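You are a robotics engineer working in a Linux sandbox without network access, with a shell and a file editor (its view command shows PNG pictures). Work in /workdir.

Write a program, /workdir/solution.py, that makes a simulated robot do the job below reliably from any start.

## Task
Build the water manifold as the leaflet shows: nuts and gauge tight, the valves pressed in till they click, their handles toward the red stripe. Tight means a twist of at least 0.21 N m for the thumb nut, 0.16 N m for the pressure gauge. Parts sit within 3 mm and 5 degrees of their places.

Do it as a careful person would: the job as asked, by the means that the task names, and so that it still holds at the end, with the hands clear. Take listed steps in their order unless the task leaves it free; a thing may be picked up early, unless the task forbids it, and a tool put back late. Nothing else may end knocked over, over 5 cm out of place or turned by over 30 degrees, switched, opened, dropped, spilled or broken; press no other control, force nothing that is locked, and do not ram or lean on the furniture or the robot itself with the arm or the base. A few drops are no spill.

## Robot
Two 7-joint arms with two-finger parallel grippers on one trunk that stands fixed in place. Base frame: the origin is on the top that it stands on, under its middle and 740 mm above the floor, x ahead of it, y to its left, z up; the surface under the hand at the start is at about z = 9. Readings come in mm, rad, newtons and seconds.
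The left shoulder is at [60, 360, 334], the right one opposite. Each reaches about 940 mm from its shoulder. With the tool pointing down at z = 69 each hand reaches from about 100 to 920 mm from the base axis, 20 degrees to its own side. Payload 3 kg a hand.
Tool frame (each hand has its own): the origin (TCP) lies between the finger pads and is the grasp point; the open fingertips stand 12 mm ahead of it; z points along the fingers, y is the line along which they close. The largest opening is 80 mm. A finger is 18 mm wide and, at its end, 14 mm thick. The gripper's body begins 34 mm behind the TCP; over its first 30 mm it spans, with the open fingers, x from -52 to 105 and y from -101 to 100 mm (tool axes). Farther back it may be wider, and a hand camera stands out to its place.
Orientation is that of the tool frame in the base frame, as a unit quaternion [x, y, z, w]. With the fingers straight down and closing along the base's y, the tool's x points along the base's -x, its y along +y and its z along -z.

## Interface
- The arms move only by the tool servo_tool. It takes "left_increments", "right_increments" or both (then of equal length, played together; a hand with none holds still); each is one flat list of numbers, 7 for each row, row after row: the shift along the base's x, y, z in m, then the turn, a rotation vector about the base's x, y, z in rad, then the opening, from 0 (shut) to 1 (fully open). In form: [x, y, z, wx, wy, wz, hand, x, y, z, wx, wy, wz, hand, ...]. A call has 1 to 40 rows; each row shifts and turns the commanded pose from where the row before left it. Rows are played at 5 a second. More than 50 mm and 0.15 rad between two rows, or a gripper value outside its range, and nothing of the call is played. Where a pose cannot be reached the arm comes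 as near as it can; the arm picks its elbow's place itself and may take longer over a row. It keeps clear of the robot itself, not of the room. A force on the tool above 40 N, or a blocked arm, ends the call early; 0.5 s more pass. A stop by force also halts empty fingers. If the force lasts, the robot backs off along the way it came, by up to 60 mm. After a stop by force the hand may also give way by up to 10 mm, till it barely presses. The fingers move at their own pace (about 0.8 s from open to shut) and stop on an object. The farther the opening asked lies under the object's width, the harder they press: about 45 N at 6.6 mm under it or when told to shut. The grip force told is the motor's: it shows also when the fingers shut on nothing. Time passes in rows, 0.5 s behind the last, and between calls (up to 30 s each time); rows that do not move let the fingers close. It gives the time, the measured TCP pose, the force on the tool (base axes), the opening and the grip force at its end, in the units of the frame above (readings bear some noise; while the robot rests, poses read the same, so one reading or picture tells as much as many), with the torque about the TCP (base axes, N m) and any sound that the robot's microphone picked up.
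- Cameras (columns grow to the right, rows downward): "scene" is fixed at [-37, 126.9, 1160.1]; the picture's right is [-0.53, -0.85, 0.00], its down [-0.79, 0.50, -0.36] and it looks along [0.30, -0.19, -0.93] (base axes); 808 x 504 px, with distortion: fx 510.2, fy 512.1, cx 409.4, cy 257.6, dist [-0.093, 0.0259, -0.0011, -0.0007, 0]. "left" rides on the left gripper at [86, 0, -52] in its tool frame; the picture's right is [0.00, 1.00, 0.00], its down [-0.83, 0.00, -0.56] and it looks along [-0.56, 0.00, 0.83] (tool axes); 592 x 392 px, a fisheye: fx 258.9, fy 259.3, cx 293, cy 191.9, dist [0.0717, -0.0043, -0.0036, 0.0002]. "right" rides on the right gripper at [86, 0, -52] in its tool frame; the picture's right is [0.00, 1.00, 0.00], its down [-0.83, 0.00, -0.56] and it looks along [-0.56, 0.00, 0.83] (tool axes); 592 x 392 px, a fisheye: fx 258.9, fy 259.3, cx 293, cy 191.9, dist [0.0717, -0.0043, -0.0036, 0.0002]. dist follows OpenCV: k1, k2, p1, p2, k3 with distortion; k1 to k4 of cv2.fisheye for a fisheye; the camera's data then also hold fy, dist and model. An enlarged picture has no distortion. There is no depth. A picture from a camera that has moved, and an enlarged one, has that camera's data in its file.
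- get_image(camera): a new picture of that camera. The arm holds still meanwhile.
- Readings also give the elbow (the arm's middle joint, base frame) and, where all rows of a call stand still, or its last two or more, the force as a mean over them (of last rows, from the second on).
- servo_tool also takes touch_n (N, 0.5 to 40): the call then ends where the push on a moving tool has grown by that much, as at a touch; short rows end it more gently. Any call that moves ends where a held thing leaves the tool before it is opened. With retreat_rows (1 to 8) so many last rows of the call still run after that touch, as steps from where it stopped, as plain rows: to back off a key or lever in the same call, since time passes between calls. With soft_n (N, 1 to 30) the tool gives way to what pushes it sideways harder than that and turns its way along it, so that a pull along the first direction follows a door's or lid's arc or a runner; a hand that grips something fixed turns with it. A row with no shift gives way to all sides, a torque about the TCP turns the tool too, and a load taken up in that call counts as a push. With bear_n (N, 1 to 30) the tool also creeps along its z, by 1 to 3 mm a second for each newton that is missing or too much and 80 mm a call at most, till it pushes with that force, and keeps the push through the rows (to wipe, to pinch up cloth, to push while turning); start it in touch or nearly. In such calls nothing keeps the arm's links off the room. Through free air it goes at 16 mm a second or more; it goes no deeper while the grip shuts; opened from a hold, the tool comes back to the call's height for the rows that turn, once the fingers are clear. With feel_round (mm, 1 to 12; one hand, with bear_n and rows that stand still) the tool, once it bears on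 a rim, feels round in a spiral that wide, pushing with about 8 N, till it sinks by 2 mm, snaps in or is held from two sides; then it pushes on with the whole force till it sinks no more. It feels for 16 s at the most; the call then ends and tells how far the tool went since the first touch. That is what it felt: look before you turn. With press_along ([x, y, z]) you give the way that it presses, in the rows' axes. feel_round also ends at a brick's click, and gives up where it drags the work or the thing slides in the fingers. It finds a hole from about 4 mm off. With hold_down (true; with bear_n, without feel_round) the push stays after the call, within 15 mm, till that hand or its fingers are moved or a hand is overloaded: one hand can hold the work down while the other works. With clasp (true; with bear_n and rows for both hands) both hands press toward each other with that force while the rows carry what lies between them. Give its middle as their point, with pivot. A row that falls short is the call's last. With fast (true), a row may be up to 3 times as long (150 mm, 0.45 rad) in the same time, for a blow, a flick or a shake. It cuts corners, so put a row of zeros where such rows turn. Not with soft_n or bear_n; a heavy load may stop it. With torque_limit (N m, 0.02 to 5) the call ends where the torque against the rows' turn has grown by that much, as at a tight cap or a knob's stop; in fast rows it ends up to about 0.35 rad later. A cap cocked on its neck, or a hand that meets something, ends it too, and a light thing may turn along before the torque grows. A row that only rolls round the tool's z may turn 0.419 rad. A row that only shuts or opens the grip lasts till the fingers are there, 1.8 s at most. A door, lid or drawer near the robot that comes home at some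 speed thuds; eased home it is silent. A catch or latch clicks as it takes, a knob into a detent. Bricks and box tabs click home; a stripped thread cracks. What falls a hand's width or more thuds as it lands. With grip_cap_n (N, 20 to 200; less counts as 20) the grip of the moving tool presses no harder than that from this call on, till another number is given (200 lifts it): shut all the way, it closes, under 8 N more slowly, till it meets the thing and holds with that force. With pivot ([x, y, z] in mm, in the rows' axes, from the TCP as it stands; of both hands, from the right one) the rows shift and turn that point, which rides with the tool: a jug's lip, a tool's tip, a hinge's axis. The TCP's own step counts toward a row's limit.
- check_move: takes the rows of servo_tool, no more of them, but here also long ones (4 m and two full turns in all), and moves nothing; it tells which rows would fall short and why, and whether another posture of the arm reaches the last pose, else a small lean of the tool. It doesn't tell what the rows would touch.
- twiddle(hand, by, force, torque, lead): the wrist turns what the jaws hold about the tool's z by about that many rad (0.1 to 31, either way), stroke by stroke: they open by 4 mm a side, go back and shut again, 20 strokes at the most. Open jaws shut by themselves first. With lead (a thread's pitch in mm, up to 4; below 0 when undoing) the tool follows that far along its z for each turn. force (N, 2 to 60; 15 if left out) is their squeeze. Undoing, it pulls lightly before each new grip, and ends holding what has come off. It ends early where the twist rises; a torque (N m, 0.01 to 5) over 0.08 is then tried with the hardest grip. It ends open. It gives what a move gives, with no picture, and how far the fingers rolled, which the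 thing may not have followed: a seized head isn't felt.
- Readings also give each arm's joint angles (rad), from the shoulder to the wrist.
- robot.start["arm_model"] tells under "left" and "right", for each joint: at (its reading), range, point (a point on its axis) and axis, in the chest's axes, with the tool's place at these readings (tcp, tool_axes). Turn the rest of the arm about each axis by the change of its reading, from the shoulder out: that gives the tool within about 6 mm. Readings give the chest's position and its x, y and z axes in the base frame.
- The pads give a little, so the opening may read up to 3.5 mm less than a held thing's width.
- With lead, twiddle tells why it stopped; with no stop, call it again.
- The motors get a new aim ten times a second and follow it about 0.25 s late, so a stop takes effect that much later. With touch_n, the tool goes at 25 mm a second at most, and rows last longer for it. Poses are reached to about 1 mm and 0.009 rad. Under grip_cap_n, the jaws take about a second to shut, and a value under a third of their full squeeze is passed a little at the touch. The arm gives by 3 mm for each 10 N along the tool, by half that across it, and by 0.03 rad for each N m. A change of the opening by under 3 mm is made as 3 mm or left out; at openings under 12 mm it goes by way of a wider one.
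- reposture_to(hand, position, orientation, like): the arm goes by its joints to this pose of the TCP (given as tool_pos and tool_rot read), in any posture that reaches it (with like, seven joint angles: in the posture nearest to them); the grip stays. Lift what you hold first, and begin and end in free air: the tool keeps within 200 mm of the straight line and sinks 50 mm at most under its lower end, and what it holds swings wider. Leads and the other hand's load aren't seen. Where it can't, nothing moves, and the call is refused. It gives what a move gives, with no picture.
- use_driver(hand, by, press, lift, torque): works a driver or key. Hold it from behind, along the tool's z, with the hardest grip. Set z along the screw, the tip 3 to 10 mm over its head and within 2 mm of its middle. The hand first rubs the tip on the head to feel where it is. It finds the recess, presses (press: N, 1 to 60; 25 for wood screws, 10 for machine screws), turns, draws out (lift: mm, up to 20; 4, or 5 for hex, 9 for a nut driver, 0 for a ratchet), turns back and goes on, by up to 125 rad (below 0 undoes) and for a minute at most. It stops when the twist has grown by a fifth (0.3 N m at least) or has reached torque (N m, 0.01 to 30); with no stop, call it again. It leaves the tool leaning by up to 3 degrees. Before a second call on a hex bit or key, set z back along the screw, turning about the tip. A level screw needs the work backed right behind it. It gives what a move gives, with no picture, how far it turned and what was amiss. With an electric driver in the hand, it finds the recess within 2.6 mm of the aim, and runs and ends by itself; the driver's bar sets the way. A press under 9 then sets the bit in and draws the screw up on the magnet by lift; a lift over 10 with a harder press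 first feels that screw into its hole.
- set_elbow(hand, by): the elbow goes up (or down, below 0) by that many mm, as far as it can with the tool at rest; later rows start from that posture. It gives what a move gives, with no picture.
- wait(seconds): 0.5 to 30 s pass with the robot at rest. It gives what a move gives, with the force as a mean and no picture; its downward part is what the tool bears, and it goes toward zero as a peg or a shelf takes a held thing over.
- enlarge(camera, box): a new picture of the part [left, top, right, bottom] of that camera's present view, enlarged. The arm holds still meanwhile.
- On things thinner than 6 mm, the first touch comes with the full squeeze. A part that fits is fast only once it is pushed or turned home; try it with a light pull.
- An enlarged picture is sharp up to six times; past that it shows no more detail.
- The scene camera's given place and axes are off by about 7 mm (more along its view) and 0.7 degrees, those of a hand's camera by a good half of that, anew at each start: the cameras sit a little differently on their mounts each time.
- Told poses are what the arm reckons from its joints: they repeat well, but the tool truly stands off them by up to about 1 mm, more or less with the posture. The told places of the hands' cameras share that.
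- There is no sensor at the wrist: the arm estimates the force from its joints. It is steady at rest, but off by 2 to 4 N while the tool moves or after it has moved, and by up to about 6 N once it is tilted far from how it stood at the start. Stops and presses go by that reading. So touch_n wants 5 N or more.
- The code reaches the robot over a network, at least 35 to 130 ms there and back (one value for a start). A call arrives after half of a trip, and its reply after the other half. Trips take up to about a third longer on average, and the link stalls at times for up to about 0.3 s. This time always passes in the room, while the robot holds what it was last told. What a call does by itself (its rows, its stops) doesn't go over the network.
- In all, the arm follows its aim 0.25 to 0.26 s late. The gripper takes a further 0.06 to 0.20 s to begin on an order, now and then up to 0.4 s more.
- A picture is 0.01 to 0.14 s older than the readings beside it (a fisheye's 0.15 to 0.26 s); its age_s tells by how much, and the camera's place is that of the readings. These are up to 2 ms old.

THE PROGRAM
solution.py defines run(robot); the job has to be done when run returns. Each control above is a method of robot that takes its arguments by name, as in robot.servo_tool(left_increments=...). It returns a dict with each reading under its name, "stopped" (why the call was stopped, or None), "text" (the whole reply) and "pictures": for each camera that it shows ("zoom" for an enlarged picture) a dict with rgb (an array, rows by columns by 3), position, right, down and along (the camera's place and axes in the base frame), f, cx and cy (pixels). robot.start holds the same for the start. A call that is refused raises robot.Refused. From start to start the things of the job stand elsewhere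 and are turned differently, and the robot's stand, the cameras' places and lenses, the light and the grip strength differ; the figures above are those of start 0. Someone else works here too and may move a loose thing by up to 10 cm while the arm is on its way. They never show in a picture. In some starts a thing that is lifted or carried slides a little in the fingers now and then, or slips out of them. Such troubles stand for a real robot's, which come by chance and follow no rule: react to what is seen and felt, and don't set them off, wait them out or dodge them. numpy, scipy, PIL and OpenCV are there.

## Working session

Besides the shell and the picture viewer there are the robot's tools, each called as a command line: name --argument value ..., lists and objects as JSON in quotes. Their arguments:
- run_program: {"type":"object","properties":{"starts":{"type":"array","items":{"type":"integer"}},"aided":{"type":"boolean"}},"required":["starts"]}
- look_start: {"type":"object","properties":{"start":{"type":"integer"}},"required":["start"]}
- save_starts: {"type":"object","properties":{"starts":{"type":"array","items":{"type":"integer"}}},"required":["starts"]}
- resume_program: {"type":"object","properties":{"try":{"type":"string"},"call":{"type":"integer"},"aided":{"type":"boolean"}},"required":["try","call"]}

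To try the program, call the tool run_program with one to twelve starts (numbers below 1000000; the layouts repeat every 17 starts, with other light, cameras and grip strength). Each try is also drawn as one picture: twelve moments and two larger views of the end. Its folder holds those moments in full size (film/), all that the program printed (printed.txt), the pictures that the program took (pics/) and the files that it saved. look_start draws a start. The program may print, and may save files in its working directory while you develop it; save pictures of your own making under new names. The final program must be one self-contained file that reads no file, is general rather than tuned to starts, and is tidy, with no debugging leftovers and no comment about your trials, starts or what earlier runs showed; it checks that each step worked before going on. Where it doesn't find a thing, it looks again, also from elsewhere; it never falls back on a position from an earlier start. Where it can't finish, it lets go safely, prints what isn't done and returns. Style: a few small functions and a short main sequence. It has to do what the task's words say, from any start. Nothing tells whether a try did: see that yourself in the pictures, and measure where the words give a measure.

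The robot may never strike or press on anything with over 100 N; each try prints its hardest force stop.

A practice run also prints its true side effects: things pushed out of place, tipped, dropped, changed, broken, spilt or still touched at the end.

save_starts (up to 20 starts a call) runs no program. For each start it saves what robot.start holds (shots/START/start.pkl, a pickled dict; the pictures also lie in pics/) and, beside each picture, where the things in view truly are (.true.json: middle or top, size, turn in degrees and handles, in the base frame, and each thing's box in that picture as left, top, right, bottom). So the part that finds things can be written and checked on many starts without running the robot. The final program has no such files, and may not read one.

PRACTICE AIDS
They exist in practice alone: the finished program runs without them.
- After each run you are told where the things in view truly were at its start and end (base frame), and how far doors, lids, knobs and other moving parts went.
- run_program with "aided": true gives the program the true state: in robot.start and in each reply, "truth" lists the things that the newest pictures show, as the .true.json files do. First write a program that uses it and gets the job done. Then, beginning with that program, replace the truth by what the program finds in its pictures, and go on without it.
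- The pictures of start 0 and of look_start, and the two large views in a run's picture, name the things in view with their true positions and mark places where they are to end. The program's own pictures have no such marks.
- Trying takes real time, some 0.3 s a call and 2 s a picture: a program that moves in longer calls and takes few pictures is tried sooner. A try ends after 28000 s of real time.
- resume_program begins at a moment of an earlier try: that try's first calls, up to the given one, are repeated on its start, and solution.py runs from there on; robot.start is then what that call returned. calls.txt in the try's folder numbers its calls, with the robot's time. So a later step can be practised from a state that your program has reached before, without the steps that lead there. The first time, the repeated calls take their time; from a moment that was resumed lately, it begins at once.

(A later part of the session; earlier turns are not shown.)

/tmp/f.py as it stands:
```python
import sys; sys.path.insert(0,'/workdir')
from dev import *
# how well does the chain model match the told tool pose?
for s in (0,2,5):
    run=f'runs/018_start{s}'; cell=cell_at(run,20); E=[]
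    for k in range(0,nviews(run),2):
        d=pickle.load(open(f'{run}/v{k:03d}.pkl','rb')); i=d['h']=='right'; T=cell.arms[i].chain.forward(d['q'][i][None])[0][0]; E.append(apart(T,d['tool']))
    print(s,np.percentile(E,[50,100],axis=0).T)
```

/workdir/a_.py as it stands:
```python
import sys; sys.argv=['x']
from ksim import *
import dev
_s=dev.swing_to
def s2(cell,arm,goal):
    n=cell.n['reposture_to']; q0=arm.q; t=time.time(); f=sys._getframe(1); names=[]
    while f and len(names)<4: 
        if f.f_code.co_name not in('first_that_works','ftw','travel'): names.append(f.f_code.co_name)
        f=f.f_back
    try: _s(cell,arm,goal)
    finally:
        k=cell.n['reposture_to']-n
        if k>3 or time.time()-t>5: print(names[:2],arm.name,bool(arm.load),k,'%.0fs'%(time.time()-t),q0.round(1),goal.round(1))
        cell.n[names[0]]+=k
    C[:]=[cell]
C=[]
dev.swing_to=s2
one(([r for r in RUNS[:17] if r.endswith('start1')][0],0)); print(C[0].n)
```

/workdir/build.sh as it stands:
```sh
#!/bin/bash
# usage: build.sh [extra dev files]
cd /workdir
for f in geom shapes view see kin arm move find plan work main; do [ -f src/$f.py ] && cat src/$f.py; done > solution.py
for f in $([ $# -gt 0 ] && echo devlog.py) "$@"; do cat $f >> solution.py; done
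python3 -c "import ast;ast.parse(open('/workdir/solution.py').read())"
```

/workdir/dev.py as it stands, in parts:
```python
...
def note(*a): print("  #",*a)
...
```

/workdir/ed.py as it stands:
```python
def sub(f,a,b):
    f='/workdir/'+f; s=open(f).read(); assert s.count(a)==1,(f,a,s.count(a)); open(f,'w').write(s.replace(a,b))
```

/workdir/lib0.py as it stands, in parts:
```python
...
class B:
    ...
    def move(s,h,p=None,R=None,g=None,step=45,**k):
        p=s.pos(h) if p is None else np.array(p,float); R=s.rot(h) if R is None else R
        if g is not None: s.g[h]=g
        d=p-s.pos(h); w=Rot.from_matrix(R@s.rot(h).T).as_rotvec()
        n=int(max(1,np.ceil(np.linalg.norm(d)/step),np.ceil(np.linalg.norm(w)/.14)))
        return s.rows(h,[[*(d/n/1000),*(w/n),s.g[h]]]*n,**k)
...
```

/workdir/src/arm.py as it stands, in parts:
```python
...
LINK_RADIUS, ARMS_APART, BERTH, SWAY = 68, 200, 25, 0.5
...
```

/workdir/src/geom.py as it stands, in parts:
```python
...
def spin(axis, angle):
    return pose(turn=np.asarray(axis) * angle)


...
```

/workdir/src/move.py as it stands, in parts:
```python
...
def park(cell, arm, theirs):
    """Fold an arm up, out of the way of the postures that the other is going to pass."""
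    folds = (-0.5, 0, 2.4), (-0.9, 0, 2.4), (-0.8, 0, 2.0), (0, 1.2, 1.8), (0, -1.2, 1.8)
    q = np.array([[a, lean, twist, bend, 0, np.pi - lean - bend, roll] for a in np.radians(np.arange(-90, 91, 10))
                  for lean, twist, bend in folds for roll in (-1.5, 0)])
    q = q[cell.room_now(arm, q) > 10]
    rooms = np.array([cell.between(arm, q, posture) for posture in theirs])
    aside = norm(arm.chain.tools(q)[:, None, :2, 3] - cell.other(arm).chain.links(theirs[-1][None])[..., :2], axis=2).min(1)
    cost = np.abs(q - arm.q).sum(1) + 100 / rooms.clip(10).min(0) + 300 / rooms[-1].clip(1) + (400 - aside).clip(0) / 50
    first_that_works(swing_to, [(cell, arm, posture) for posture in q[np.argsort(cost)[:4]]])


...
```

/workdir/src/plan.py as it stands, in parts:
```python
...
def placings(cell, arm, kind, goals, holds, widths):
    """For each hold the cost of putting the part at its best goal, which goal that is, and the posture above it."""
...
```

```bash
cd /workdir && export OMP_NUM_THREADS=1 OPENBLAS_NUM_THREADS=1; timeout 400 python3 -u a_.py
```

```text
['park', 'go_look'] left False 4 4s [ 0.4 -0.2  0.2  3.  -0.6  0.8 -0.5] [1.6 0.  1.2 1.8 0.  1.3 0. ]
['go_look', 'look_about'] left False 6 2s [1.6 0.  1.2 1.8 0.  1.3 0. ] [-0.5  0.  -0.6  2.5 -0.4  0.9 -0.7]
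['park', 'go_look'] right False 8 5s [ 0.8  0.4  0.2  2.  -0.2  0.7 -0.9] [ 1.4  0.   1.2  1.8  0.   1.3 -1.5]
['go_look', 'look_about'] right False 7 4s [ 1.4  0.   1.2  1.8  0.   1.3 -1.5] [ 0.6  0.4  0.   1.9 -0.3  1.1 -0.6]
['park', 'go_look'] right False 6 4s [ 0.6  0.4  0.   1.9 -0.3  1.1 -0.6] [1.4 0.  1.2 1.8 0.  1.3 0. ]
['go', 'approach'] right False 7 6s [ 1.4  0.   1.2  1.8 -0.   1.3  0. ] [ 0.5  0.4 -0.   2.2  0.   0.5  0. ]
['park', 'go_look'] right False 5 3s [ 0.9  0.6  0.1  1.7 -0.1  0.8 -1. ] [ 1.4  0.   1.2  1.8  0.   1.3 -1.5]
['go_look', 'look_about'] right False 7 4s [ 1.4  0.   1.2  1.8  0.   1.3 -1.5] [ 0.7  0.5  0.2  1.8 -0.   0.6 -0.6]
['park', 'go_look'] right False 5 6s [ 1.   0.5  0.1  1.8 -0.2  1.2 -0.4] [1.4 0.  1.2 1.8 0.  1.3 0. ]
['go_look', 'look_about'] right False 7 9s [1.4 0.  1.2 1.8 0.  1.3 0. ] [ 1.1  0.9  0.   1.  -0.1  1.2 -1.6]
['park', 'go_look'] right False 8 8s [ 0.8 -0.1  0.5  2.6  0.3  1.   0.3] [1.4 0.  1.2 1.8 0.  1.3 0. ]
['meet', 'present'] right False 8 6s [ 1.4  0.   1.2  1.8 -0.   1.3  0. ] [ 0.1 -0.2  0.3  2.8  1.7  1.  -0.7]
['park', 'go_look'] right False 5 3s [ 1.   0.7  0.2  1.4 -0.2  1.  -2. ] [ 1.4  0.   1.2  1.8  0.   1.3 -1.5]
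['go_look', 'look_about'] right False 6 4s [ 1.4  0.   1.2  1.8  0.   1.3 -1.5] [ 0.3  0.4  0.1  2.   0.2  0.6 -1.2]
['park', 'go_look'] right False 4 3s [ 1.2  1.1  0.1  0.8 -0.1  1.3 -1.8] [ 1.4  0.   1.2  1.8  0.   1.3 -1.5]
['go_look', 'look_about'] right False 8 3s [ 1.4  0.   1.2  1.8  0.   1.3 -1.5] [ 0.1  0.1  0.3  2.4 -0.3  1.  -0.4]
['park', 'go_look'] right False 7 9s [ 0.1  0.1  0.3  2.4 -0.3  1.  -0.4] [1.4 0.  1.2 1.8 0.  1.3 0. ]
['meet', 'present'] right False 0 9s [ 1.4  0.   1.2  1.8 -0.   1.3  0. ] [ 0.3  0.4  0.2  2.4  2.   1.1 -1.3]
['meet', 'present'] right False 6 6s [ 1.4  0.   1.2  1.8 -0.   1.3  0. ] [ 0.9 -0.2 -0.3  2.7  1.2  0.9 -0.5]
['park', 'go_look'] right False 6 4s [ 1.1  0.8  0.2  1.3 -0.2  1.  -1.8] [ 1.4  0.   1.2  1.8  0.   1.3 -1.5]
['go_look', 'look_about'] right False 8 4s [ 1.4  0.   1.2  1.8  0.   1.3 -1.5] [ 0.9  1.   0.1  0.9 -0.   1.  -0.6]
1 0 176s swings 246 noway 1 ref 0 short 0 []
Counter({'reposture_to': 246, 'servo_tool': 183, 'wait': 106, 'park': 89, 'go_look': 85, 'meet': 28, 'put_in': 24, 'go': 20, 'noway': 1})
```

```bash
cd /workdir && python3 - <<'E'
from ed import sub
sub('src/move.py','for lean, twist, bend in folds for roll in (-1.5, 0)])','for lean, twist, bend in folds for roll in (-1.5, 0) if abs(a + twist) < 1.6])')
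sub('src/move.py','(400 - aside).clip(0) / 50','(350 - aside).clip(0) / 70')
E
export OMP_NUM_THREADS=1 OPENBLAS_NUM_THREADS=1; nohup sh -c 'python3 ksim.py 0 > /tmp/k0.txt 2>&1; python3 ksim.py 1 > /tmp/k1.txt 2>&1' >/dev/null 2>&1 &
sleep 570; cat /tmp/k0.txt
```

```text
1 0 63s swings 134 noway 0 ref 0 short 0 []
0 0 72s swings 162 noway 4 ref 0 short 1 ['5:nut h2 ', '12:red valve h2 ']
2 0 76s swings 156 noway 7 ref 0 short 0 ['10:red valve h2 ']
3 0 70s swings 161 noway 2 ref 0 short 1 ['7:blue valve h2 ']
4 0 56s swings 142 noway 0 ref 0 short 0 []
5 0 61s swings 161 noway 0 ref 0 short 1 ['8:blue valve h2 ', "12:red valve h1 ['n its place']"]
6 0 57s swings 155 noway 0 ref 0 short 0 ['12:red valve h2 ']
7 0 62s swings 154 noway 0 ref 0 short 0 ['3:strap h1 ', '12:red valve h2 ']
9 0 58s swings 152 noway 0 ref 0 short 0 ['2:strap h1 ', '9:blue valve h2 ']
8 0 83s swings 188 noway 1 ref 0 short 0 ['5:nut h2 ', '6:gauge h1 ', '10:red valve h2 ', '12:red valve h2 ']
10 0 43s swings 148 noway 0 ref 0 short 0 []
11 0 43s swings 147 noway 0 ref 0 short 0 []
12 0 58s swings 152 noway 2 ref 0 short 0 ['6:gauge h1 ', '10:red valve h2 ']
14 0 61s swings 161 noway 0 ref 0 short 0 ['5:nut h2 ', '6:gauge h1 ']
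13 0 125s swings 177 noway 9 ref 0 short 0 ["8:blue valve h1 ['n its place']", '10:red valve h2 ', "12:red valve h1 [' tight spot', 'n its place']"]
15 0 46s swings 142 noway 0 ref 0 short 1 []
16 0 66s swings 180 noway 0 ref 0 short 0 ['6:gauge h1 ', '8:blue valve h2 ', '10:red valve h2 ', "11:red valve h1 ['n its place']", "12:red valve h1 ['n its place']"]
```

```bash
cd /workdir; pgrep -fa "ksim.py" | head -3; cat /tmp/k1.txt
```

```text
1 1 74s swings 148 noway 0 ref 0 short 0 []
0 1 102s swings 179 noway 2 ref 0 short 0 ['5:nut h2 ', '7:blue valve h2 ', '9:blue valve h2 ', '10:red valve h2 ', '12:red valve h2 ']
2 1 70s swings 178 noway 0 ref 0 short 0 ['6:gauge h2 ']
3 1 59s swings 157 noway 1 ref 0 short 0 []
4 1 58s swings 158 noway 0 ref 0 short 0 ['10:red valve h2 ']
5 1 72s swings 167 noway 0 ref 0 short 0 ["8:blue valve h1 [' tight spot']", '10:red valve h2 ']
6 1 56s swings 145 noway 0 ref 0 short 0 ['8:blue valve h2 ', '9:blue valve h2 ']
7 1 57s swings 146 noway 0 ref 0 short 0 ['12:red valve h2 ']
9 1 51s swings 148 noway 0 ref 0 short 0 ['9:blue valve h2 ']
8 1 119s swings 177 noway 8 ref 0 short 0 ["2:strap h0 [' tight spot']", '5:nut h2 ', '6:gauge h1 ', '10:red valve h2 ', '12:red valve h2 ']
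10 1 65s swings 166 noway 1 ref 0 short 0 ['10:red valve h2 ', "11:red valve h1 ['n its place']"]
11 1 43s swings 146 noway 0 ref 0 short 0 ['11:red valve h2 ']
12 1 54s swings 154 noway 1 ref 0 short 0 ['6:gauge h1 ', '10:red valve h2 ', '12:red valve h2 ']
13 1 60s swings 166 noway 1 ref 0 short 0 ['8:blue valve h2 ']
15 1 53s swings 137 noway 0 ref 0 short 1 ['11:red valve h2 ']
14 1 83s swings 170 noway 2 ref 0 short 0 ['5:nut h2 ', '6:gauge h1 ', '9:blue valve h2 ']
16 1 68s swings 179 noway 2 ref 0 short 0 ['6:gauge h1 ', '11:red valve h2 ', '12:red valve h2 ']
```

```bash
cd /workdir && cat > flip.py <<'E'
_fetch=fetch; _FL=[]
def fetch(cell,kind,goals):
    arm=_fetch(cell,kind,goals); done=sum(bool(p.step) for p in cell.parts); h=int(cell.start['left_tool_pos'][0]*10)%4
    if not _FL and 'valve' in kind.name and abs(arm.width-23)<2 and abs(arm.hold[2,3]-44)<12 and (h==0 and done>=12 or h==1 and done>=8):
        _FL.append(1); arm.hold=spin(Z,np.pi)@arm.hold; note('FLIPPED ON PURPOSE')
        if placings(cell,arm,kind,goals,arm.hold[None],[arm.gap])[0][0]>30:
            arm.hold=spin(Z,np.pi)@arm.hold; _FL.clear(); note('FLIP UNDONE')
    return arm
E
./build.sh flip.py && cp -r src bak/src_g && python3 -c "import solution" && echo ok
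```

```text
ok
```

run_program --starts '[51,52,55,57,59,60,62,63,64,65,66,67]' --aided true

```text
start 51: the program ran to its end; ended at 1877 s after 773 calls; force stops 0; side effects: none; picture: runs/027_start51/film.png
truly, at the start (base frame, mm): hot water manifold middle [370.0, 257.0, 23.0], turned -6.0 degrees; cold water manifold middle [205.0, 161.0, 23.0], turned -7.0 degrees; clamp strap middle [382.0, 422.0, 9.0], turned -145.0 degrees; clamp strap middle [527.0, 97.0, 9.0], turned 37.0 degrees; hot outlet valve middle [202.0, -362.0, 12.0], turned 67.0 degrees; hot outlet valve middle [191.0, -231.0, 12.0], turned -109.0 degrees; hot outlet valve middle [576.0, -316.0, 12.0], turned 119.0 degrees; cold outlet valve middle [210.0, -490.0, 12.0], turned -107.0 degrees; cold outlet valve middle [522.0, -194.0, 12.0], turned -159.0 degrees; cold outlet valve middle [578.0, -493.0, 12.0], turned -16.0 degrees; thumb nut middle [476.0, -390.0, 30.0], turned -97.0 degrees; thumb nut middle [382.0, -434.0, 30.0], turned -70.0 degrees; pressure gauge middle [542.0, -69.0, 21.0], turned -37.0 degrees; manifold leaflet middle [702.0, -41.0, 133.0], turned -89.0 degrees
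truly, at the end (base frame, mm): hot water manifold middle [295.0, -77.0, 49.0], turned -90.0 degrees; cold water manifold middle [385.0, -77.0, 49.0], turned -90.0 degrees; clamp strap middle [340.0, 44.0, 55.0], turned -90.0 degrees; clamp strap middle [339.0, -225.0, 55.0], turned -90.0 degrees; hot outlet valve middle [289.0, -54.0, 91.0], turned -90.0 degrees; hot outlet valve middle [289.0, -110.0, 91.0], turned -90.0 degrees; hot outlet valve middle [289.0, 2.0, 91.0], turned -90.0 degrees; cold outlet valve middle [379.0, 2.0, 91.0], turned -90.0 degrees; cold outlet valve middle [380.0, -54.0, 90.0], turned -90.0 degrees; cold outlet valve middle [379.0, -110.0, 91.0], turned -91.0 degrees; thumb nut middle [340.0, 45.0, 73.0], turned -82.0 degrees; thumb nut middle [340.0, -225.0, 73.0], turned 48.0 degrees; pressure gauge middle [385.0, -173.0, 85.0], turned -40.0 degrees
Trouble: the blue valve did not sit in its place
The manifold is built.

start 52: the program ran to its end; ended at 394 s after 211 calls; force stops 0; side effects: none; picture: runs/027_start52/film.png
truly, at the start (base frame, mm): hot water manifold middle [360.0, 647.0, 23.0], turned 0.0 degrees; cold water manifold middle [318.0, 548.0, 23.0], turned 14.0 degrees; clamp strap middle [190.0, 751.0, 9.0], turned 112.0 degrees; clamp strap middle [545.0, 765.0, 9.0], turned 158.0 degrees; hot outlet valve middle [516.0, 363.0, 12.0], turned 178.0 degrees; hot outlet valve middle [621.0, -57.0, 12.0], turned 73.0 degrees; hot outlet valve middle [426.0, -238.0, 12.0], turned 82.0 degrees; cold outlet valve middle [354.0, 100.0, 34.0], turned -97.0 degrees; cold outlet valve middle [501.0, 198.0, 12.0], turned 133.0 degrees; thumb nut middle [374.0, 2.0, 30.0], turned -113.0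 degrees; thumb nut middle [421.0, -68.0, 30.0], turned -121.0 degrees; pressure gauge middle [555.0, -107.0, 21.0], turned 1.0 degrees; manifold leaflet middle [703.0, 399.0, 133.0], turned -90.0 degrees
truly, at the end (base frame, mm): hot water manifold middle [332.0, 301.0, 74.0], turned -104.0 degrees; cold water manifold middle [386.0, 322.0, 49.0], turned -90.0 degrees; clamp strap middle [190.0, 751.0, 9.0], turned 112.0 degrees; clamp strap middle [545.0, 765.0, 9.0], turned 158.0 degrees; hot outlet valve middle [516.0, 363.0, 12.0], turned 178.0 degrees; hot outlet valve middle [621.0, -57.0, 12.0], turned 73.0 degrees; hot outlet valve middle [426.0, -238.0, 12.0], turned 82.0 degrees; cold outlet valve middle [103.0, -45.0, 12.0], turned -164.0 degrees; cold outlet valve middle [354.0, 100.0, 34.0], turned -97.0 degrees; cold outlet valve middle [501.0, 198.0, 12.0], turned 133.0 degrees; thumb nut middle [374.0, 2.0, 30.0], turned -113.0 degrees; thumb nut middle [421.0, -68.0, 30.0], turned -121.0 degrees; pressure gauge middle [555.0, -107.0, 21.0], turned 1.0 degrees
Trouble: the red bar has slid in the fingers
Trouble: reposture_to was refused: it found no way there; nothing moved
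Trouble: no way was found
Trouble: no way was found
Trouble: no way was found
Trouble: no way was found
Trouble: no way was found
Trouble: no way was found
Not done: red bar, strap, strap, nut, nut, gauge, blue valve, blue valve, blue valve, red valve, red valve, red valve

start 55: the program ran to its end; ended at 1582 s after 682 calls; force stops 0; side effects: none; picture: runs/027_start55/film.png
truly, at the start (base frame, mm): hot water manifold middle [451.0, 374.0, 23.0], turned -2.0 degrees; cold water manifold middle [336.0, 260.0, 23.0], turned 0.0 degrees; clamp strap middle [306.0, 496.0, 9.0], turned 101.0 degrees; clamp strap middle [616.0, 435.0, 9.0], turned 87.0 degrees; hot outlet valve middle [526.0, -131.0, 12.0], turned 173.0 degrees; hot outlet valve middle [524.0, -478.0, 12.0], turned -176.0 degrees; hot outlet valve middle [569.0, -258.0, 12.0], turned -172.0 degrees; cold outlet valve middle [223.0, -422.0, 12.0], turned 176.0 degrees; cold outlet valve middle [589.0, -358.0, 12.0], turned -57.0 degrees; cold outlet valve middle [513.0, 58.0, 12.0], turned -95.0 degrees; thumb nut middle [435.0, -293.0, 30.0], turned -128.0 degrees; thumb nut middle [448.0, -376.0, 30.0], turned -99.0 degrees; pressure gauge middle [389.0, -500.0, 21.0], turned -175.0 degrees; manifold leaflet middle [697.0, 18.0, 133.0], turned -88.0 degrees
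truly, at the end (base frame, mm): hot water manifold middle [294.0, 23.0, 49.0], turned -90.0 degrees; cold water manifold middle [385.0, 22.0, 49.0], turned -90.0 degrees; clamp strap middle [341.0, 145.0, 55.0], turned 90.0 degrees; clamp strap middle [340.0, -125.0, 55.0], turned -90.0 degrees; hot outlet valve middle [289.0, 102.0, 91.0], turned -90.0 degrees; hot outlet valve middle [289.0, -10.0, 91.0], turned -90.0 degrees; hot outlet valve middle [288.0, 46.0, 91.0], turned -90.0 degrees; cold outlet valve middle [380.0, 101.0, 90.0], turned -90.0 degrees; cold outlet valve middle [379.0, -11.0, 91.0], turned -90.0 degrees; cold outlet valve middle [380.0, 46.0, 91.0], turned -90.0 degrees; thumb nut middle [340.0, -125.0, 73.0], turned -168.0 degrees; thumb nut middle [340.0, 145.0, 73.0], turned -49.0 degrees; pressure gauge middle [385.0, -74.0, 85.0], turned 19.0 degrees
Trouble: the strap has been moved
Trouble: the blue valve did not sit in its place
The manifold is built.

start 57: the program ran to its end; ended at 1589 s after 708 calls; force stops 0; side effects: none; picture: runs/027_start57/film.png
truly, at the start (base frame, mm): hot water manifold middle [424.0, 422.0, 23.0], turned 3.0 degrees; cold water manifold middle [394.0, 351.0, 23.0], turned 3.0 degrees; clamp strap middle [328.0, 629.0, 9.0], turned 142.0 degrees; clamp strap middle [685.0, 505.0, 9.0], turned 74.0 degrees; hot outlet valve middle [469.0, -38.0, 12.0], turned -106.0 degrees; hot outlet valve middle [605.0, -248.0, 12.0], turned -144.0 degrees; cold outlet valve middle [197.0, 101.0, 12.0], turned 61.0 degrees; cold outlet valve middle [549.0, -24.0, 12.0], turned -52.0 degrees; cold outlet valve middle [537.0, 111.0, 12.0], turned -63.0 degrees; thumb nut middle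 [462.0, -215.0, 30.0], turned -106.0 degrees; thumb nut middle [464.0, -294.0, 30.0], turned -103.0 degrees; pressure gauge middle [517.0, -371.0, 21.0], turned 69.0 degrees; manifold leaflet middle [708.0, 105.0, 133.0], turned -90.0 degrees
truly, at the end (base frame, mm): hot water manifold middle [295.0, 123.0, 49.0], turned -90.0 degrees; cold water manifold middle [385.0, 123.0, 49.0], turned -90.0 degrees; clamp strap middle [340.0, 245.0, 55.0], turned 90.0 degrees; clamp strap middle [340.0, -25.0, 55.0], turned -90.0 degrees; hot outlet valve middle [290.0, 90.0, 91.0], turned -90.0 degrees; hot outlet valve middle [289.0, 146.0, 91.0], turned -90.0 degrees; hot outlet valve middle [289.0, 203.0, 91.0], turned -90.0 degrees; cold outlet valve middle [380.0, 90.0, 91.0], turned -90.0 degrees; cold outlet valve middle [380.0, 146.0, 90.0], turned -90.0 degrees; cold outlet valve middle [380.0, 202.0, 90.0], turned -90.0 degrees; thumb nut middle [340.0, -25.0, 73.0], turned -162.0 degrees; thumb nut middle [340.0, 245.0, 73.0], turned -81.0 degrees; pressure gauge middle [385.0, 27.0, 85.0], turned 65.0 degrees
Trouble: the red valve did not sit in its place
The manifold is built.

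start 59: the program ran to its end; ended at 2028 s after 941 calls; force stops 0; side effects: none; picture: runs/027_start59/film.png
truly, at the start (base frame, mm): hot water manifold middle [553.0, 268.0, 23.0], turned -8.0 degrees; cold water manifold middle [383.0, 165.0, 23.0], turned 3.0 degrees; clamp strap middle [211.0, 329.0, 9.0], turned -56.0 degrees; clamp strap middle [466.0, 397.0, 9.0], turned 100.0 degrees; hot outlet valve middle [503.0, -253.0, 12.0], turned -13.0 degrees; hot outlet valve middle [162.0, -431.0, 12.0], turned -96.0 degrees; hot outlet valve middle [234.0, -316.0, 12.0], turned 52.0 degrees; cold outlet valve middle [235.0, -608.0, 12.0], turned 156.0 degrees; cold outlet valve middle [619.0, -502.0, 12.0], turned 67.0 degrees; cold outlet valve middle [119.0, -174.0, 12.0], turned -87.0 degrees; thumb nut middle [404.0, -422.0, 30.0], turned -100.0 degrees; thumb nut middle [469.0, -403.0, 30.0], turned -109.0 degrees; pressure gauge middle [157.0, -132.0, 21.0], turned -34.0 degrees; manifold leaflet middle [661.0, -108.0, 133.0], turned -79.0 degrees
truly, at the end (base frame, mm): hot water manifold middle [294.0, -77.0, 49.0], turned -90.0 degrees; cold water manifold middle [385.0, -78.0, 49.0], turned -90.0 degrees; clamp strap middle [340.0, 45.0, 55.0], turned -90.0 degrees; clamp strap middle [339.0, -224.0, 55.0], turned -90.0 degrees; hot outlet valve middle [289.0, 2.0, 91.0], turned -90.0 degrees; hot outlet valve middle [162.0, -431.0, 12.0], turned -96.0 degrees; hot outlet valve middle [289.0, -54.0, 91.0], turned -90.0 degrees; cold outlet valve middle [380.0, -55.0, 90.0], turned -90.0 degrees; cold outlet valve middle [380.0, 1.0, 90.0], turned -90.0 degrees; cold outlet valve middle [380.0, -111.0,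 90.0], turned -90.0 degrees; thumb nut middle [340.0, -225.0, 73.0], turned -163.0 degrees; thumb nut middle [340.0, 45.0, 73.0], turned -107.0 degrees; pressure gauge middle [385.0, -174.0, 85.0], turned -110.0 degrees; manifold leaflet middle [661.0, -108.0, 133.0], turned -79.0 degrees
Trouble: the red valve was not where the fingers went
Trouble: the red valve was not where the fingers went
Trouble: the red valve was not where the fingers went
Trouble: no way was found
Trouble: the red valve was not where the fingers went
Trouble: the red valve was not where the fingers went
Trouble: the red valve was not where the fingers went
Trouble: no way was found
Trouble: the red valve was not where the fingers went
Trouble: the red valve was not where the fingers went
Not done: red valve

start 60: the program ran to its end; ended at 2009 s after 900 calls; force stops 1, the hardest at 40 N; side effects: none; picture: runs/027_start60/film.png
truly, at the start (base frame, mm): hot water manifold middle [245.0, 680.0, 23.0], turned -6.0 degrees; cold water manifold middle [366.0, 575.0, 23.0], turned -3.0 degrees; clamp strap middle [513.0, 759.0, 9.0], turned -23.0 degrees; clamp strap middle [488.0, 344.0, 9.0], turned -168.0 degrees; hot outlet valve middle [583.0, -71.0, 12.0], turned -4.0 degrees; hot outlet valve middle [517.0, 173.0, 12.0], turned 166.0 degrees; hot outlet valve middle [163.0, -106.0, 12.0], turned 98.0 degrees; cold outlet valve middle [114.0, 39.0, 12.0], turned -84.0 degrees; cold outlet valve middle [527.0, -198.0, 12.0], turned -63.0 degrees; cold outlet valve middle [185.0, -9.0, 12.0], turned 71.0 degrees; thumb nut middle [469.0, 9.0, 30.0], turned -91.0 degrees; thumb nut middle [382.0, -93.0, 30.0], turned -110.0 degrees; pressure gauge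 middle [229.0, 92.0, 21.0], turned 45.0 degrees; manifold leaflet middle [689.0, 304.0, 133.0], turned -88.0 degrees
truly, at the end (base frame, mm): hot water manifold middle [295.0, 323.0, 49.0], turned -90.0 degrees; cold water manifold middle [385.0, 324.0, 49.0], turned -90.0 degrees; clamp strap middle [339.0, 175.0, 55.0], turned -90.0 degrees; clamp strap middle [341.0, 445.0, 55.0], turned -90.0 degrees; hot outlet valve middle [289.0, 402.0, 91.0], turned -90.0 degrees; hot outlet valve middle [289.0, 346.0, 91.0], turned -90.0 degrees; hot outlet valve middle [289.0, 290.0, 91.0], turned -90.0 degrees; cold outlet valve middle [379.0, 347.0, 91.0], turned -90.0 degrees; cold outlet valve middle [379.0, 291.0, 91.0], turned -90.0 degrees; cold outlet valve middle [379.0, 403.0, 90.0], turned -90.0 degrees; thumb nut middle [340.0, 445.0, 73.0], turned 160.0 degrees; thumb nut middle [340.0, 175.0, 73.0], turned -139.0 degrees; pressure gauge middle [385.0, 228.0, 85.0], turned 88.0 degrees; manifold leaflet middle [689.0, 304.0, 133.0], turned -88.0 degrees
Trouble: the blue bar has been moved
Trouble: the red bar has slid in the fingers
Trouble: the strap has slid in the fingers
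Trouble: the strap has slid in the fingers
Trouble: the blue valve did not sit in its place
Trouble: the right arm has no room there
Trouble: the right arm has no room there
Trouble: reposture_to was refused: it found no way there; nothing moved
Trouble: reposture_to was refused: it found no way there; nothing moved
The manifold is built.

start 62: the program ran to its end; ended at 1844 s after 847 calls; force stops 1, the hardest at 43 N; side effects: none; picture: runs/027_start62/film.png
truly, at the start (base frame, mm): hot water manifold middle [203.0, 579.0, 23.0], turned 12.0 degrees; cold water manifold middle [530.0, 563.0, 23.0], turned -90.0 degrees; clamp strap middle [175.0, 693.0, 9.0], turned -100.0 degrees; clamp strap middle [388.0, 867.0, 9.0], turned 2.0 degrees; hot outlet valve middle [286.0, -195.0, 12.0], turned 13.0 degrees; hot outlet valve middle [412.0, 91.0, 28.0], turned -90.0 degrees; hot outlet valve middle [169.0, 71.0, 12.0], turned 73.0 degrees; cold outlet valve middle [402.0, -210.0, 12.0], turned -24.0 degrees; cold outlet valve middle [489.0, -165.0, 12.0], turned 155.0 degrees; cold outlet valve middle [277.0, 97.0, 12.0], turned 7.0 degrees; thumb nut middle [466.0, 11.0, 30.0], turned -72.0 degrees; thumb nut middle [486.0, -64.0, 30.0], turned -72.0 degrees; pressure gauge middle [572.0, -105.0, 21.0], turned -157.0 degrees; manifold leaflet middle [671.0, 323.0, 133.0], turned -91.0 degrees
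truly, at the end (base frame, mm): hot water manifold middle [295.0, 323.0, 49.0], turned -90.0 degrees; cold water manifold middle [385.0, 323.0, 49.0], turned -90.0 degrees; clamp strap middle [340.0, 445.0, 55.0], turned -90.0 degrees; clamp strap middle [339.0, 175.0, 55.0], turned -90.0 degrees; hot outlet valve middle [290.0, 346.0, 91.0], turned -90.0 degrees; hot outlet valve middle [289.0, 291.0, 91.0], turned -89.0 degrees; hot outlet valve middle [289.0, 402.0, 91.0], turned -90.0 degrees; cold outlet valve middle [380.0, 402.0, 91.0], turned -90.0 degrees; cold outlet valve middle [380.0, 346.0, 91.0], turned -90.0 degrees; cold outlet valve middle [380.0, 290.0, 91.0], turned -90.0 degrees; thumb nut middle [340.0, 445.0, 73.0], turned 162.0 degrees; thumb nut middle [340.0, 175.0, 73.0], turned -70.0 degrees; pressure gauge middle [385.0, 227.0, 85.0], turned -64.0 degrees; manifold leaflet middle [671.0, 323.0, 133.0], turned -91.0 degrees
Trouble: the red bar does not go in
Trouble: the gauge has slipped out
Trouble: the gauge did not sit in its place
Trouble: the blue valve has slipped out
Trouble: reposture_to was refused: it found no way there; nothing moved
The manifold is built.

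start 63: the program ran to its end; ended at 1929 s after 857 calls; force stops 1, the hardest at 59 N; side effects: none; picture: runs/027_start63/film.png
truly, at the start (base frame, mm): hot water manifold middle [491.0, 660.0, 23.0], turned 6.0 degrees; cold water manifold middle [269.0, 542.0, 23.0], turned 16.0 degrees; clamp strap middle [284.0, 852.0, 9.0], turned 111.0 degrees; clamp strap middle [497.0, 772.0, 9.0], turned -68.0 degrees; hot outlet valve middle [554.0, 186.0, 12.0], turned 171.0 degrees; hot outlet valve middle [598.0, -114.0, 12.0], turned 156.0 degrees; hot outlet valve middle [573.0, -12.0, 12.0], turned -143.0 degrees; cold outlet valve middle [102.0, 79.0, 12.0], turned -168.0 degrees; cold outlet valve middle [345.0, 95.0, 34.0], turned 43.0 degrees; thumb nut middle [473.0, 10.0, 30.0], turned -56.0 degrees; thumb nut middle [463.0, -95.0, 30.0], turned -99.0 degrees; pressure gauge middle [260.0, 37.0, 21.0], turned 57.0 degrees; manifold leaflet middle [694.0, 287.0, 133.0], turned -89.0 degrees
truly, at the end (base frame, mm): hot water manifold middle [295.0, 323.0, 49.0], turned -90.0 degrees; cold water manifold middle [385.0, 324.0, 49.0], turned -90.0 degrees; clamp strap middle [339.0, 445.0, 55.0], turned 90.0 degrees; clamp strap middle [341.0, 176.0, 55.0], turned -90.0 degrees; hot outlet valve middle [289.0, 402.0, 91.0], turned -90.0 degrees; hot outlet valve middle [289.0, 290.0, 91.0], turned -90.0 degrees; hot outlet valve middle [289.0, 346.0, 92.0], turned -90.0 degrees; cold outlet valve middle [380.0, 403.0, 91.0], turned -90.0 degrees; cold outlet valve middle [380.0, 291.0, 91.0], turned -90.0 degrees; cold outlet valve middle [380.0, 347.0, 91.0], turned -91.0 degrees; thumb nut middle [340.0, 445.0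, 73.0], turned -164.0 degrees; thumb nut middle [340.0, 175.0, 73.0], turned -168.0 degrees; pressure gauge middle [385.0, 228.0, 85.0], turned -169.0 degrees
Trouble: the nut has been moved
Trouble: the gauge has not caught its thread
Trouble: the gauge has not caught its thread
Trouble: the red valve has slid in the fingers
Trouble: the right arm has no room there
Trouble: the red valve did not sit in its place
Trouble: reposture_to was refused: it found no way there; nothing moved
Trouble: the red valve did not sit in its place
The manifold is built.

start 64: the program ran to its end; ended at 1800 s after 774 calls; force stops 0; side effects: none; picture: runs/027_start64/film.png
truly, at the start (base frame, mm): hot water manifold middle [312.0, 451.0, 23.0], turned 2.0 degrees; cold water manifold middle [423.0, 373.0, 23.0], turned -3.0 degrees; clamp strap middle [309.0, 565.0, 9.0], turned 175.0 degrees; clamp strap middle [555.0, 570.0, 9.0], turned 159.0 degrees; hot outlet valve middle [486.0, -16.0, 12.0], turned -90.0 degrees; hot outlet valve middle [153.0, 176.0, 12.0], turned -128.0 degrees; hot outlet valve middle [122.0, -14.0, 12.0], turned -11.0 degrees; cold outlet valve middle [103.0, -136.0, 12.0], turned -48.0 degrees; cold outlet valve middle [174.0, -241.0, 12.0], turned -95.0 degrees; cold outlet valve middle [251.0, -102.0, 32.0], turned -5.0 degrees; thumb nut middle [424.0, -244.0, 30.0], turned -100.0 degrees; thumb nut middle [328.0, -243.0, 30.0], turned -70.0 degrees; pressure gauge middle [416.0, 104.0, 21.0], turned -152.0 degrees; manifold leaflet middle [635.0, 57.0, 133.0], turned -90.0 degrees
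truly, at the end (base frame, mm): hot water manifold middle [244.0, 123.0, 49.0], turned -90.0 degrees; cold water manifold middle [335.0, 123.0, 49.0], turned -90.0 degrees; clamp strap middle [289.0, 244.0, 55.0], turned 90.0 degrees; clamp strap middle [289.0, -25.0, 55.0], turned -90.0 degrees; hot outlet valve middle [239.0, 90.0, 91.0], turned -90.0 degrees; hot outlet valve middle [239.0, 146.0, 91.0], turned -90.0 degrees; hot outlet valve middle [239.0, 202.0, 91.0], turned -90.0 degrees; cold outlet valve middle [329.0, 146.0, 91.0], turned -91.0 degrees; cold outlet valve middle [330.0, 202.0, 91.0], turned -90.0 degrees; cold outlet valve middle [330.0, 90.0, 90.0], turned -89.0 degrees; thumb nut middle [290.0, 245.0, 73.0], turned -99.0 degrees; thumb nut middle [290.0, -25.0, 73.0], turned -97.0 degrees; pressure gauge middle [335.0, 27.0, 85.0], turned 169.0 degrees; manifold leaflet middle [635.0, 57.0, 133.0], turned -90.0 degrees
Trouble: the blue valve did not sit in its place
Trouble: the blue valve did not sit in its place
Trouble: the blue valve did not sit in its place
Trouble: the red valve lay in a tight spot
The manifold is built.

start 65: the program ran to its end; ended at 1660 s after 712 calls; force stops 0; side effects: none; picture: runs/027_start65/film.png
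truly, at the start (base frame, mm): hot water manifold middle [518.0, 50.0, 23.0], turned -84.0 degrees; cold water manifold middle [231.0, 171.0, 23.0], turned 3.0 degrees; clamp strap middle [515.0, 280.0, 9.0], turned 89.0 degrees; clamp strap middle [327.0, 380.0, 9.0], turned -139.0 degrees; hot outlet valve middle [418.0, -585.0, 12.0], turned -35.0 degrees; hot outlet valve middle [220.0, -521.0, 12.0], turned 41.0 degrees; hot outlet valve middle [546.0, -201.0, 12.0], turned 95.0 degrees; cold outlet valve middle [656.0, -515.0, 12.0], turned 39.0 degrees; cold outlet valve middle [597.0, -350.0, 12.0], turned -98.0 degrees; cold outlet valve middle [468.0, -216.0, 12.0], turned 108.0 degrees; thumb nut middle [403.0, -369.0, 30.0], turned -73.0 degrees; thumb nut middle [470.0, -418.0, 30.0], turned -75.0 degrees; pressure gauge middle [256.0, -362.0, 21.0], turned -81.0 degrees; manifold leaflet middle [701.0, -68.0, 133.0], turned -86.0 degrees
truly, at the end (base frame, mm): hot water manifold middle [295.0, -78.0, 49.0], turned -90.0 degrees; cold water manifold middle [385.0, -78.0, 49.0], turned -90.0 degrees; clamp strap middle [341.0, -225.0, 55.0], turned -90.0 degrees; clamp strap middle [340.0, 45.0, 55.0], turned -90.0 degrees; hot outlet valve middle [289.0, 1.0, 91.0], turned -89.0 degrees; hot outlet valve middle [290.0, -111.0, 91.0], turned -90.0 degrees; hot outlet valve middle [290.0, -55.0, 91.0], turned -90.0 degrees; cold outlet valve middle [380.0, -111.0, 90.0], turned -90.0 degrees; cold outlet valve middle [380.0, 1.0, 90.0], turned -90.0 degrees; cold outlet valve middle [380.0, -54.0, 90.0], turned -90.0 degrees; thumb nut middle [340.0, -225.0, 73.0], turned -122.0 degrees; thumb nut middle [340.0, 45.0, 73.0], turned -40.0 degrees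; pressure gauge middle [385.0, -174.0, 85.0], turned -110.0 degrees; manifold leaflet middle [701.0, -68.0, 133.0], turned -86.0 degrees
Trouble: the red bar has been moved
The manifold is built.

start 66: the program ran to its end; ended at 1677 s after 715 calls; force stops 0; side effects: none; picture: runs/027_start66/film.png
truly, at the start (base frame, mm): hot water manifold middle [307.0, 276.0, 23.0], turned 9.0 degrees; cold water manifold middle [341.0, 161.0, 23.0], turned -1.0 degrees; clamp strap middle [390.0, 413.0, 9.0], turned -134.0 degrees; clamp strap middle [633.0, 314.0, 9.0], turned 15.0 degrees; hot outlet valve middle [508.0, -149.0, 12.0], turned -63.0 degrees; hot outlet valve middle [442.0, -291.0, 34.0], turned 111.0 degrees; hot outlet valve middle [472.0, -635.0, 12.0], turned 50.0 degrees; cold outlet valve middle [583.0, -383.0, 12.0], turned 40.0 degrees; cold outlet valve middle [167.0, -574.0, 12.0], turned 147.0 degrees; cold outlet valve middle [351.0, -595.0, 12.0], turned -30.0 degrees; thumb nut middle [455.0, -437.0, 30.0], turned -100.0 degrees; thumb nut middle [373.0, -491.0, 30.0], turned -82.0 degrees; pressure gauge middle [340.0, -296.0, 21.0], turned -54.0 degrees; manifold leaflet middle [687.0, -71.0, 133.0], turned -94.0 degrees
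truly, at the end (base frame, mm): hot water manifold middle [295.0, -77.0, 49.0], turned -90.0 degrees; cold water manifold middle [385.0, -77.0, 49.0], turned -90.0 degrees; clamp strap middle [340.0, 45.0, 55.0], turned -90.0 degrees; clamp strap middle [340.0, -226.0, 55.0], turned -90.0 degrees; hot outlet valve middle [289.0, 2.0, 91.0], turned -90.0 degrees; hot outlet valve middle [289.0, -110.0, 91.0], turned -90.0 degrees; hot outlet valve middle [290.0, -54.0, 91.0], turned -90.0 degrees; cold outlet valve middle [380.0, -54.0, 91.0], turned -90.0 degrees; cold outlet valve middle [380.0, -110.0, 90.0], turned -89.0 degrees; cold outlet valve middle [380.0, 2.0, 91.0], turned -90.0 degrees; thumb nut middle [340.0, -225.0, 73.0], turned 105.0 degrees; thumb nut middle [340.0, 45.0, 73.0], turned 21.0 degrees; pressure gauge middle [385.0, -173.0, 85.0], turned -64.0 degrees
Trouble: the blue bar has been moved
Trouble: the blue valve did not sit in its place
Trouble: the red valve has slid in the fingers
The manifold is built.

start 67: the program ran to its end; ended at 1793 s after 757 calls; force stops 0; side effects: none; picture: runs/027_start67/film.png
truly, at the start (base frame, mm): hot water manifold middle [446.0, 551.0, 23.0], turned 5.0 degrees; cold water manifold middle [323.0, 462.0, 23.0], turned -177.0 degrees; clamp strap middle [351.0, 761.0, 9.0], turned -3.0 degrees; clamp strap middle [633.0, 669.0, 9.0], turned -134.0 degrees; hot outlet valve middle [148.0, -167.0, 12.0], turned 18.0 degrees; hot outlet valve middle [163.0, 72.0, 12.0], turned -54.0 degrees; hot outlet valve middle [159.0, -41.0, 12.0], turned -87.0 degrees; cold outlet valve middle [253.0, -279.0, 12.0], turned -133.0 degrees; cold outlet valve middle [485.0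, 32.0, 12.0], turned 23.0 degrees; cold outlet valve middle [359.0, -319.0, 12.0], turned 167.0 degrees; thumb nut middle [407.0, -70.0, 30.0], turned -78.0 degrees; thumb nut middle [398.0, -169.0, 30.0], turned -96.0 degrees; pressure gauge middle [528.0, 165.0, 21.0], turned 67.0 degrees; manifold leaflet middle [662.0, 190.0, 133.0], turned -96.0 degrees
truly, at the end (base frame, mm): hot water manifold middle [295.0, 223.0, 49.0], turned -90.0 degrees; cold water manifold middle [386.0, 223.0, 49.0], turned -90.0 degrees; clamp strap middle [341.0, 344.0, 55.0], turned -90.0 degrees; clamp strap middle [340.0, 75.0, 55.0], turned 90.0 degrees; hot outlet valve middle [289.0, 192.0, 91.0], turned -91.0 degrees; hot outlet valve middle [289.0, 303.0, 91.0], turned -90.0 degrees; hot outlet valve middle [289.0, 246.0, 91.0], turned -90.0 degrees; cold outlet valve middle [380.0, 190.0, 91.0], turned -90.0 degrees; cold outlet valve middle [380.0, 302.0, 90.0], turned -90.0 degrees; cold outlet valve middle [380.0, 246.0, 91.0], turned -90.0 degrees; thumb nut middle [340.0, 75.0, 73.0], turned -137.0 degrees; thumb nut middle [340.0, 345.0, 73.0], turned -104.0 degrees; pressure gauge middle [386.0, 127.0, 85.0], turned 119.0 degrees; manifold leaflet middle [662.0, 190.0, 133.0], turned -96.0 degrees
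The manifold is built.
```

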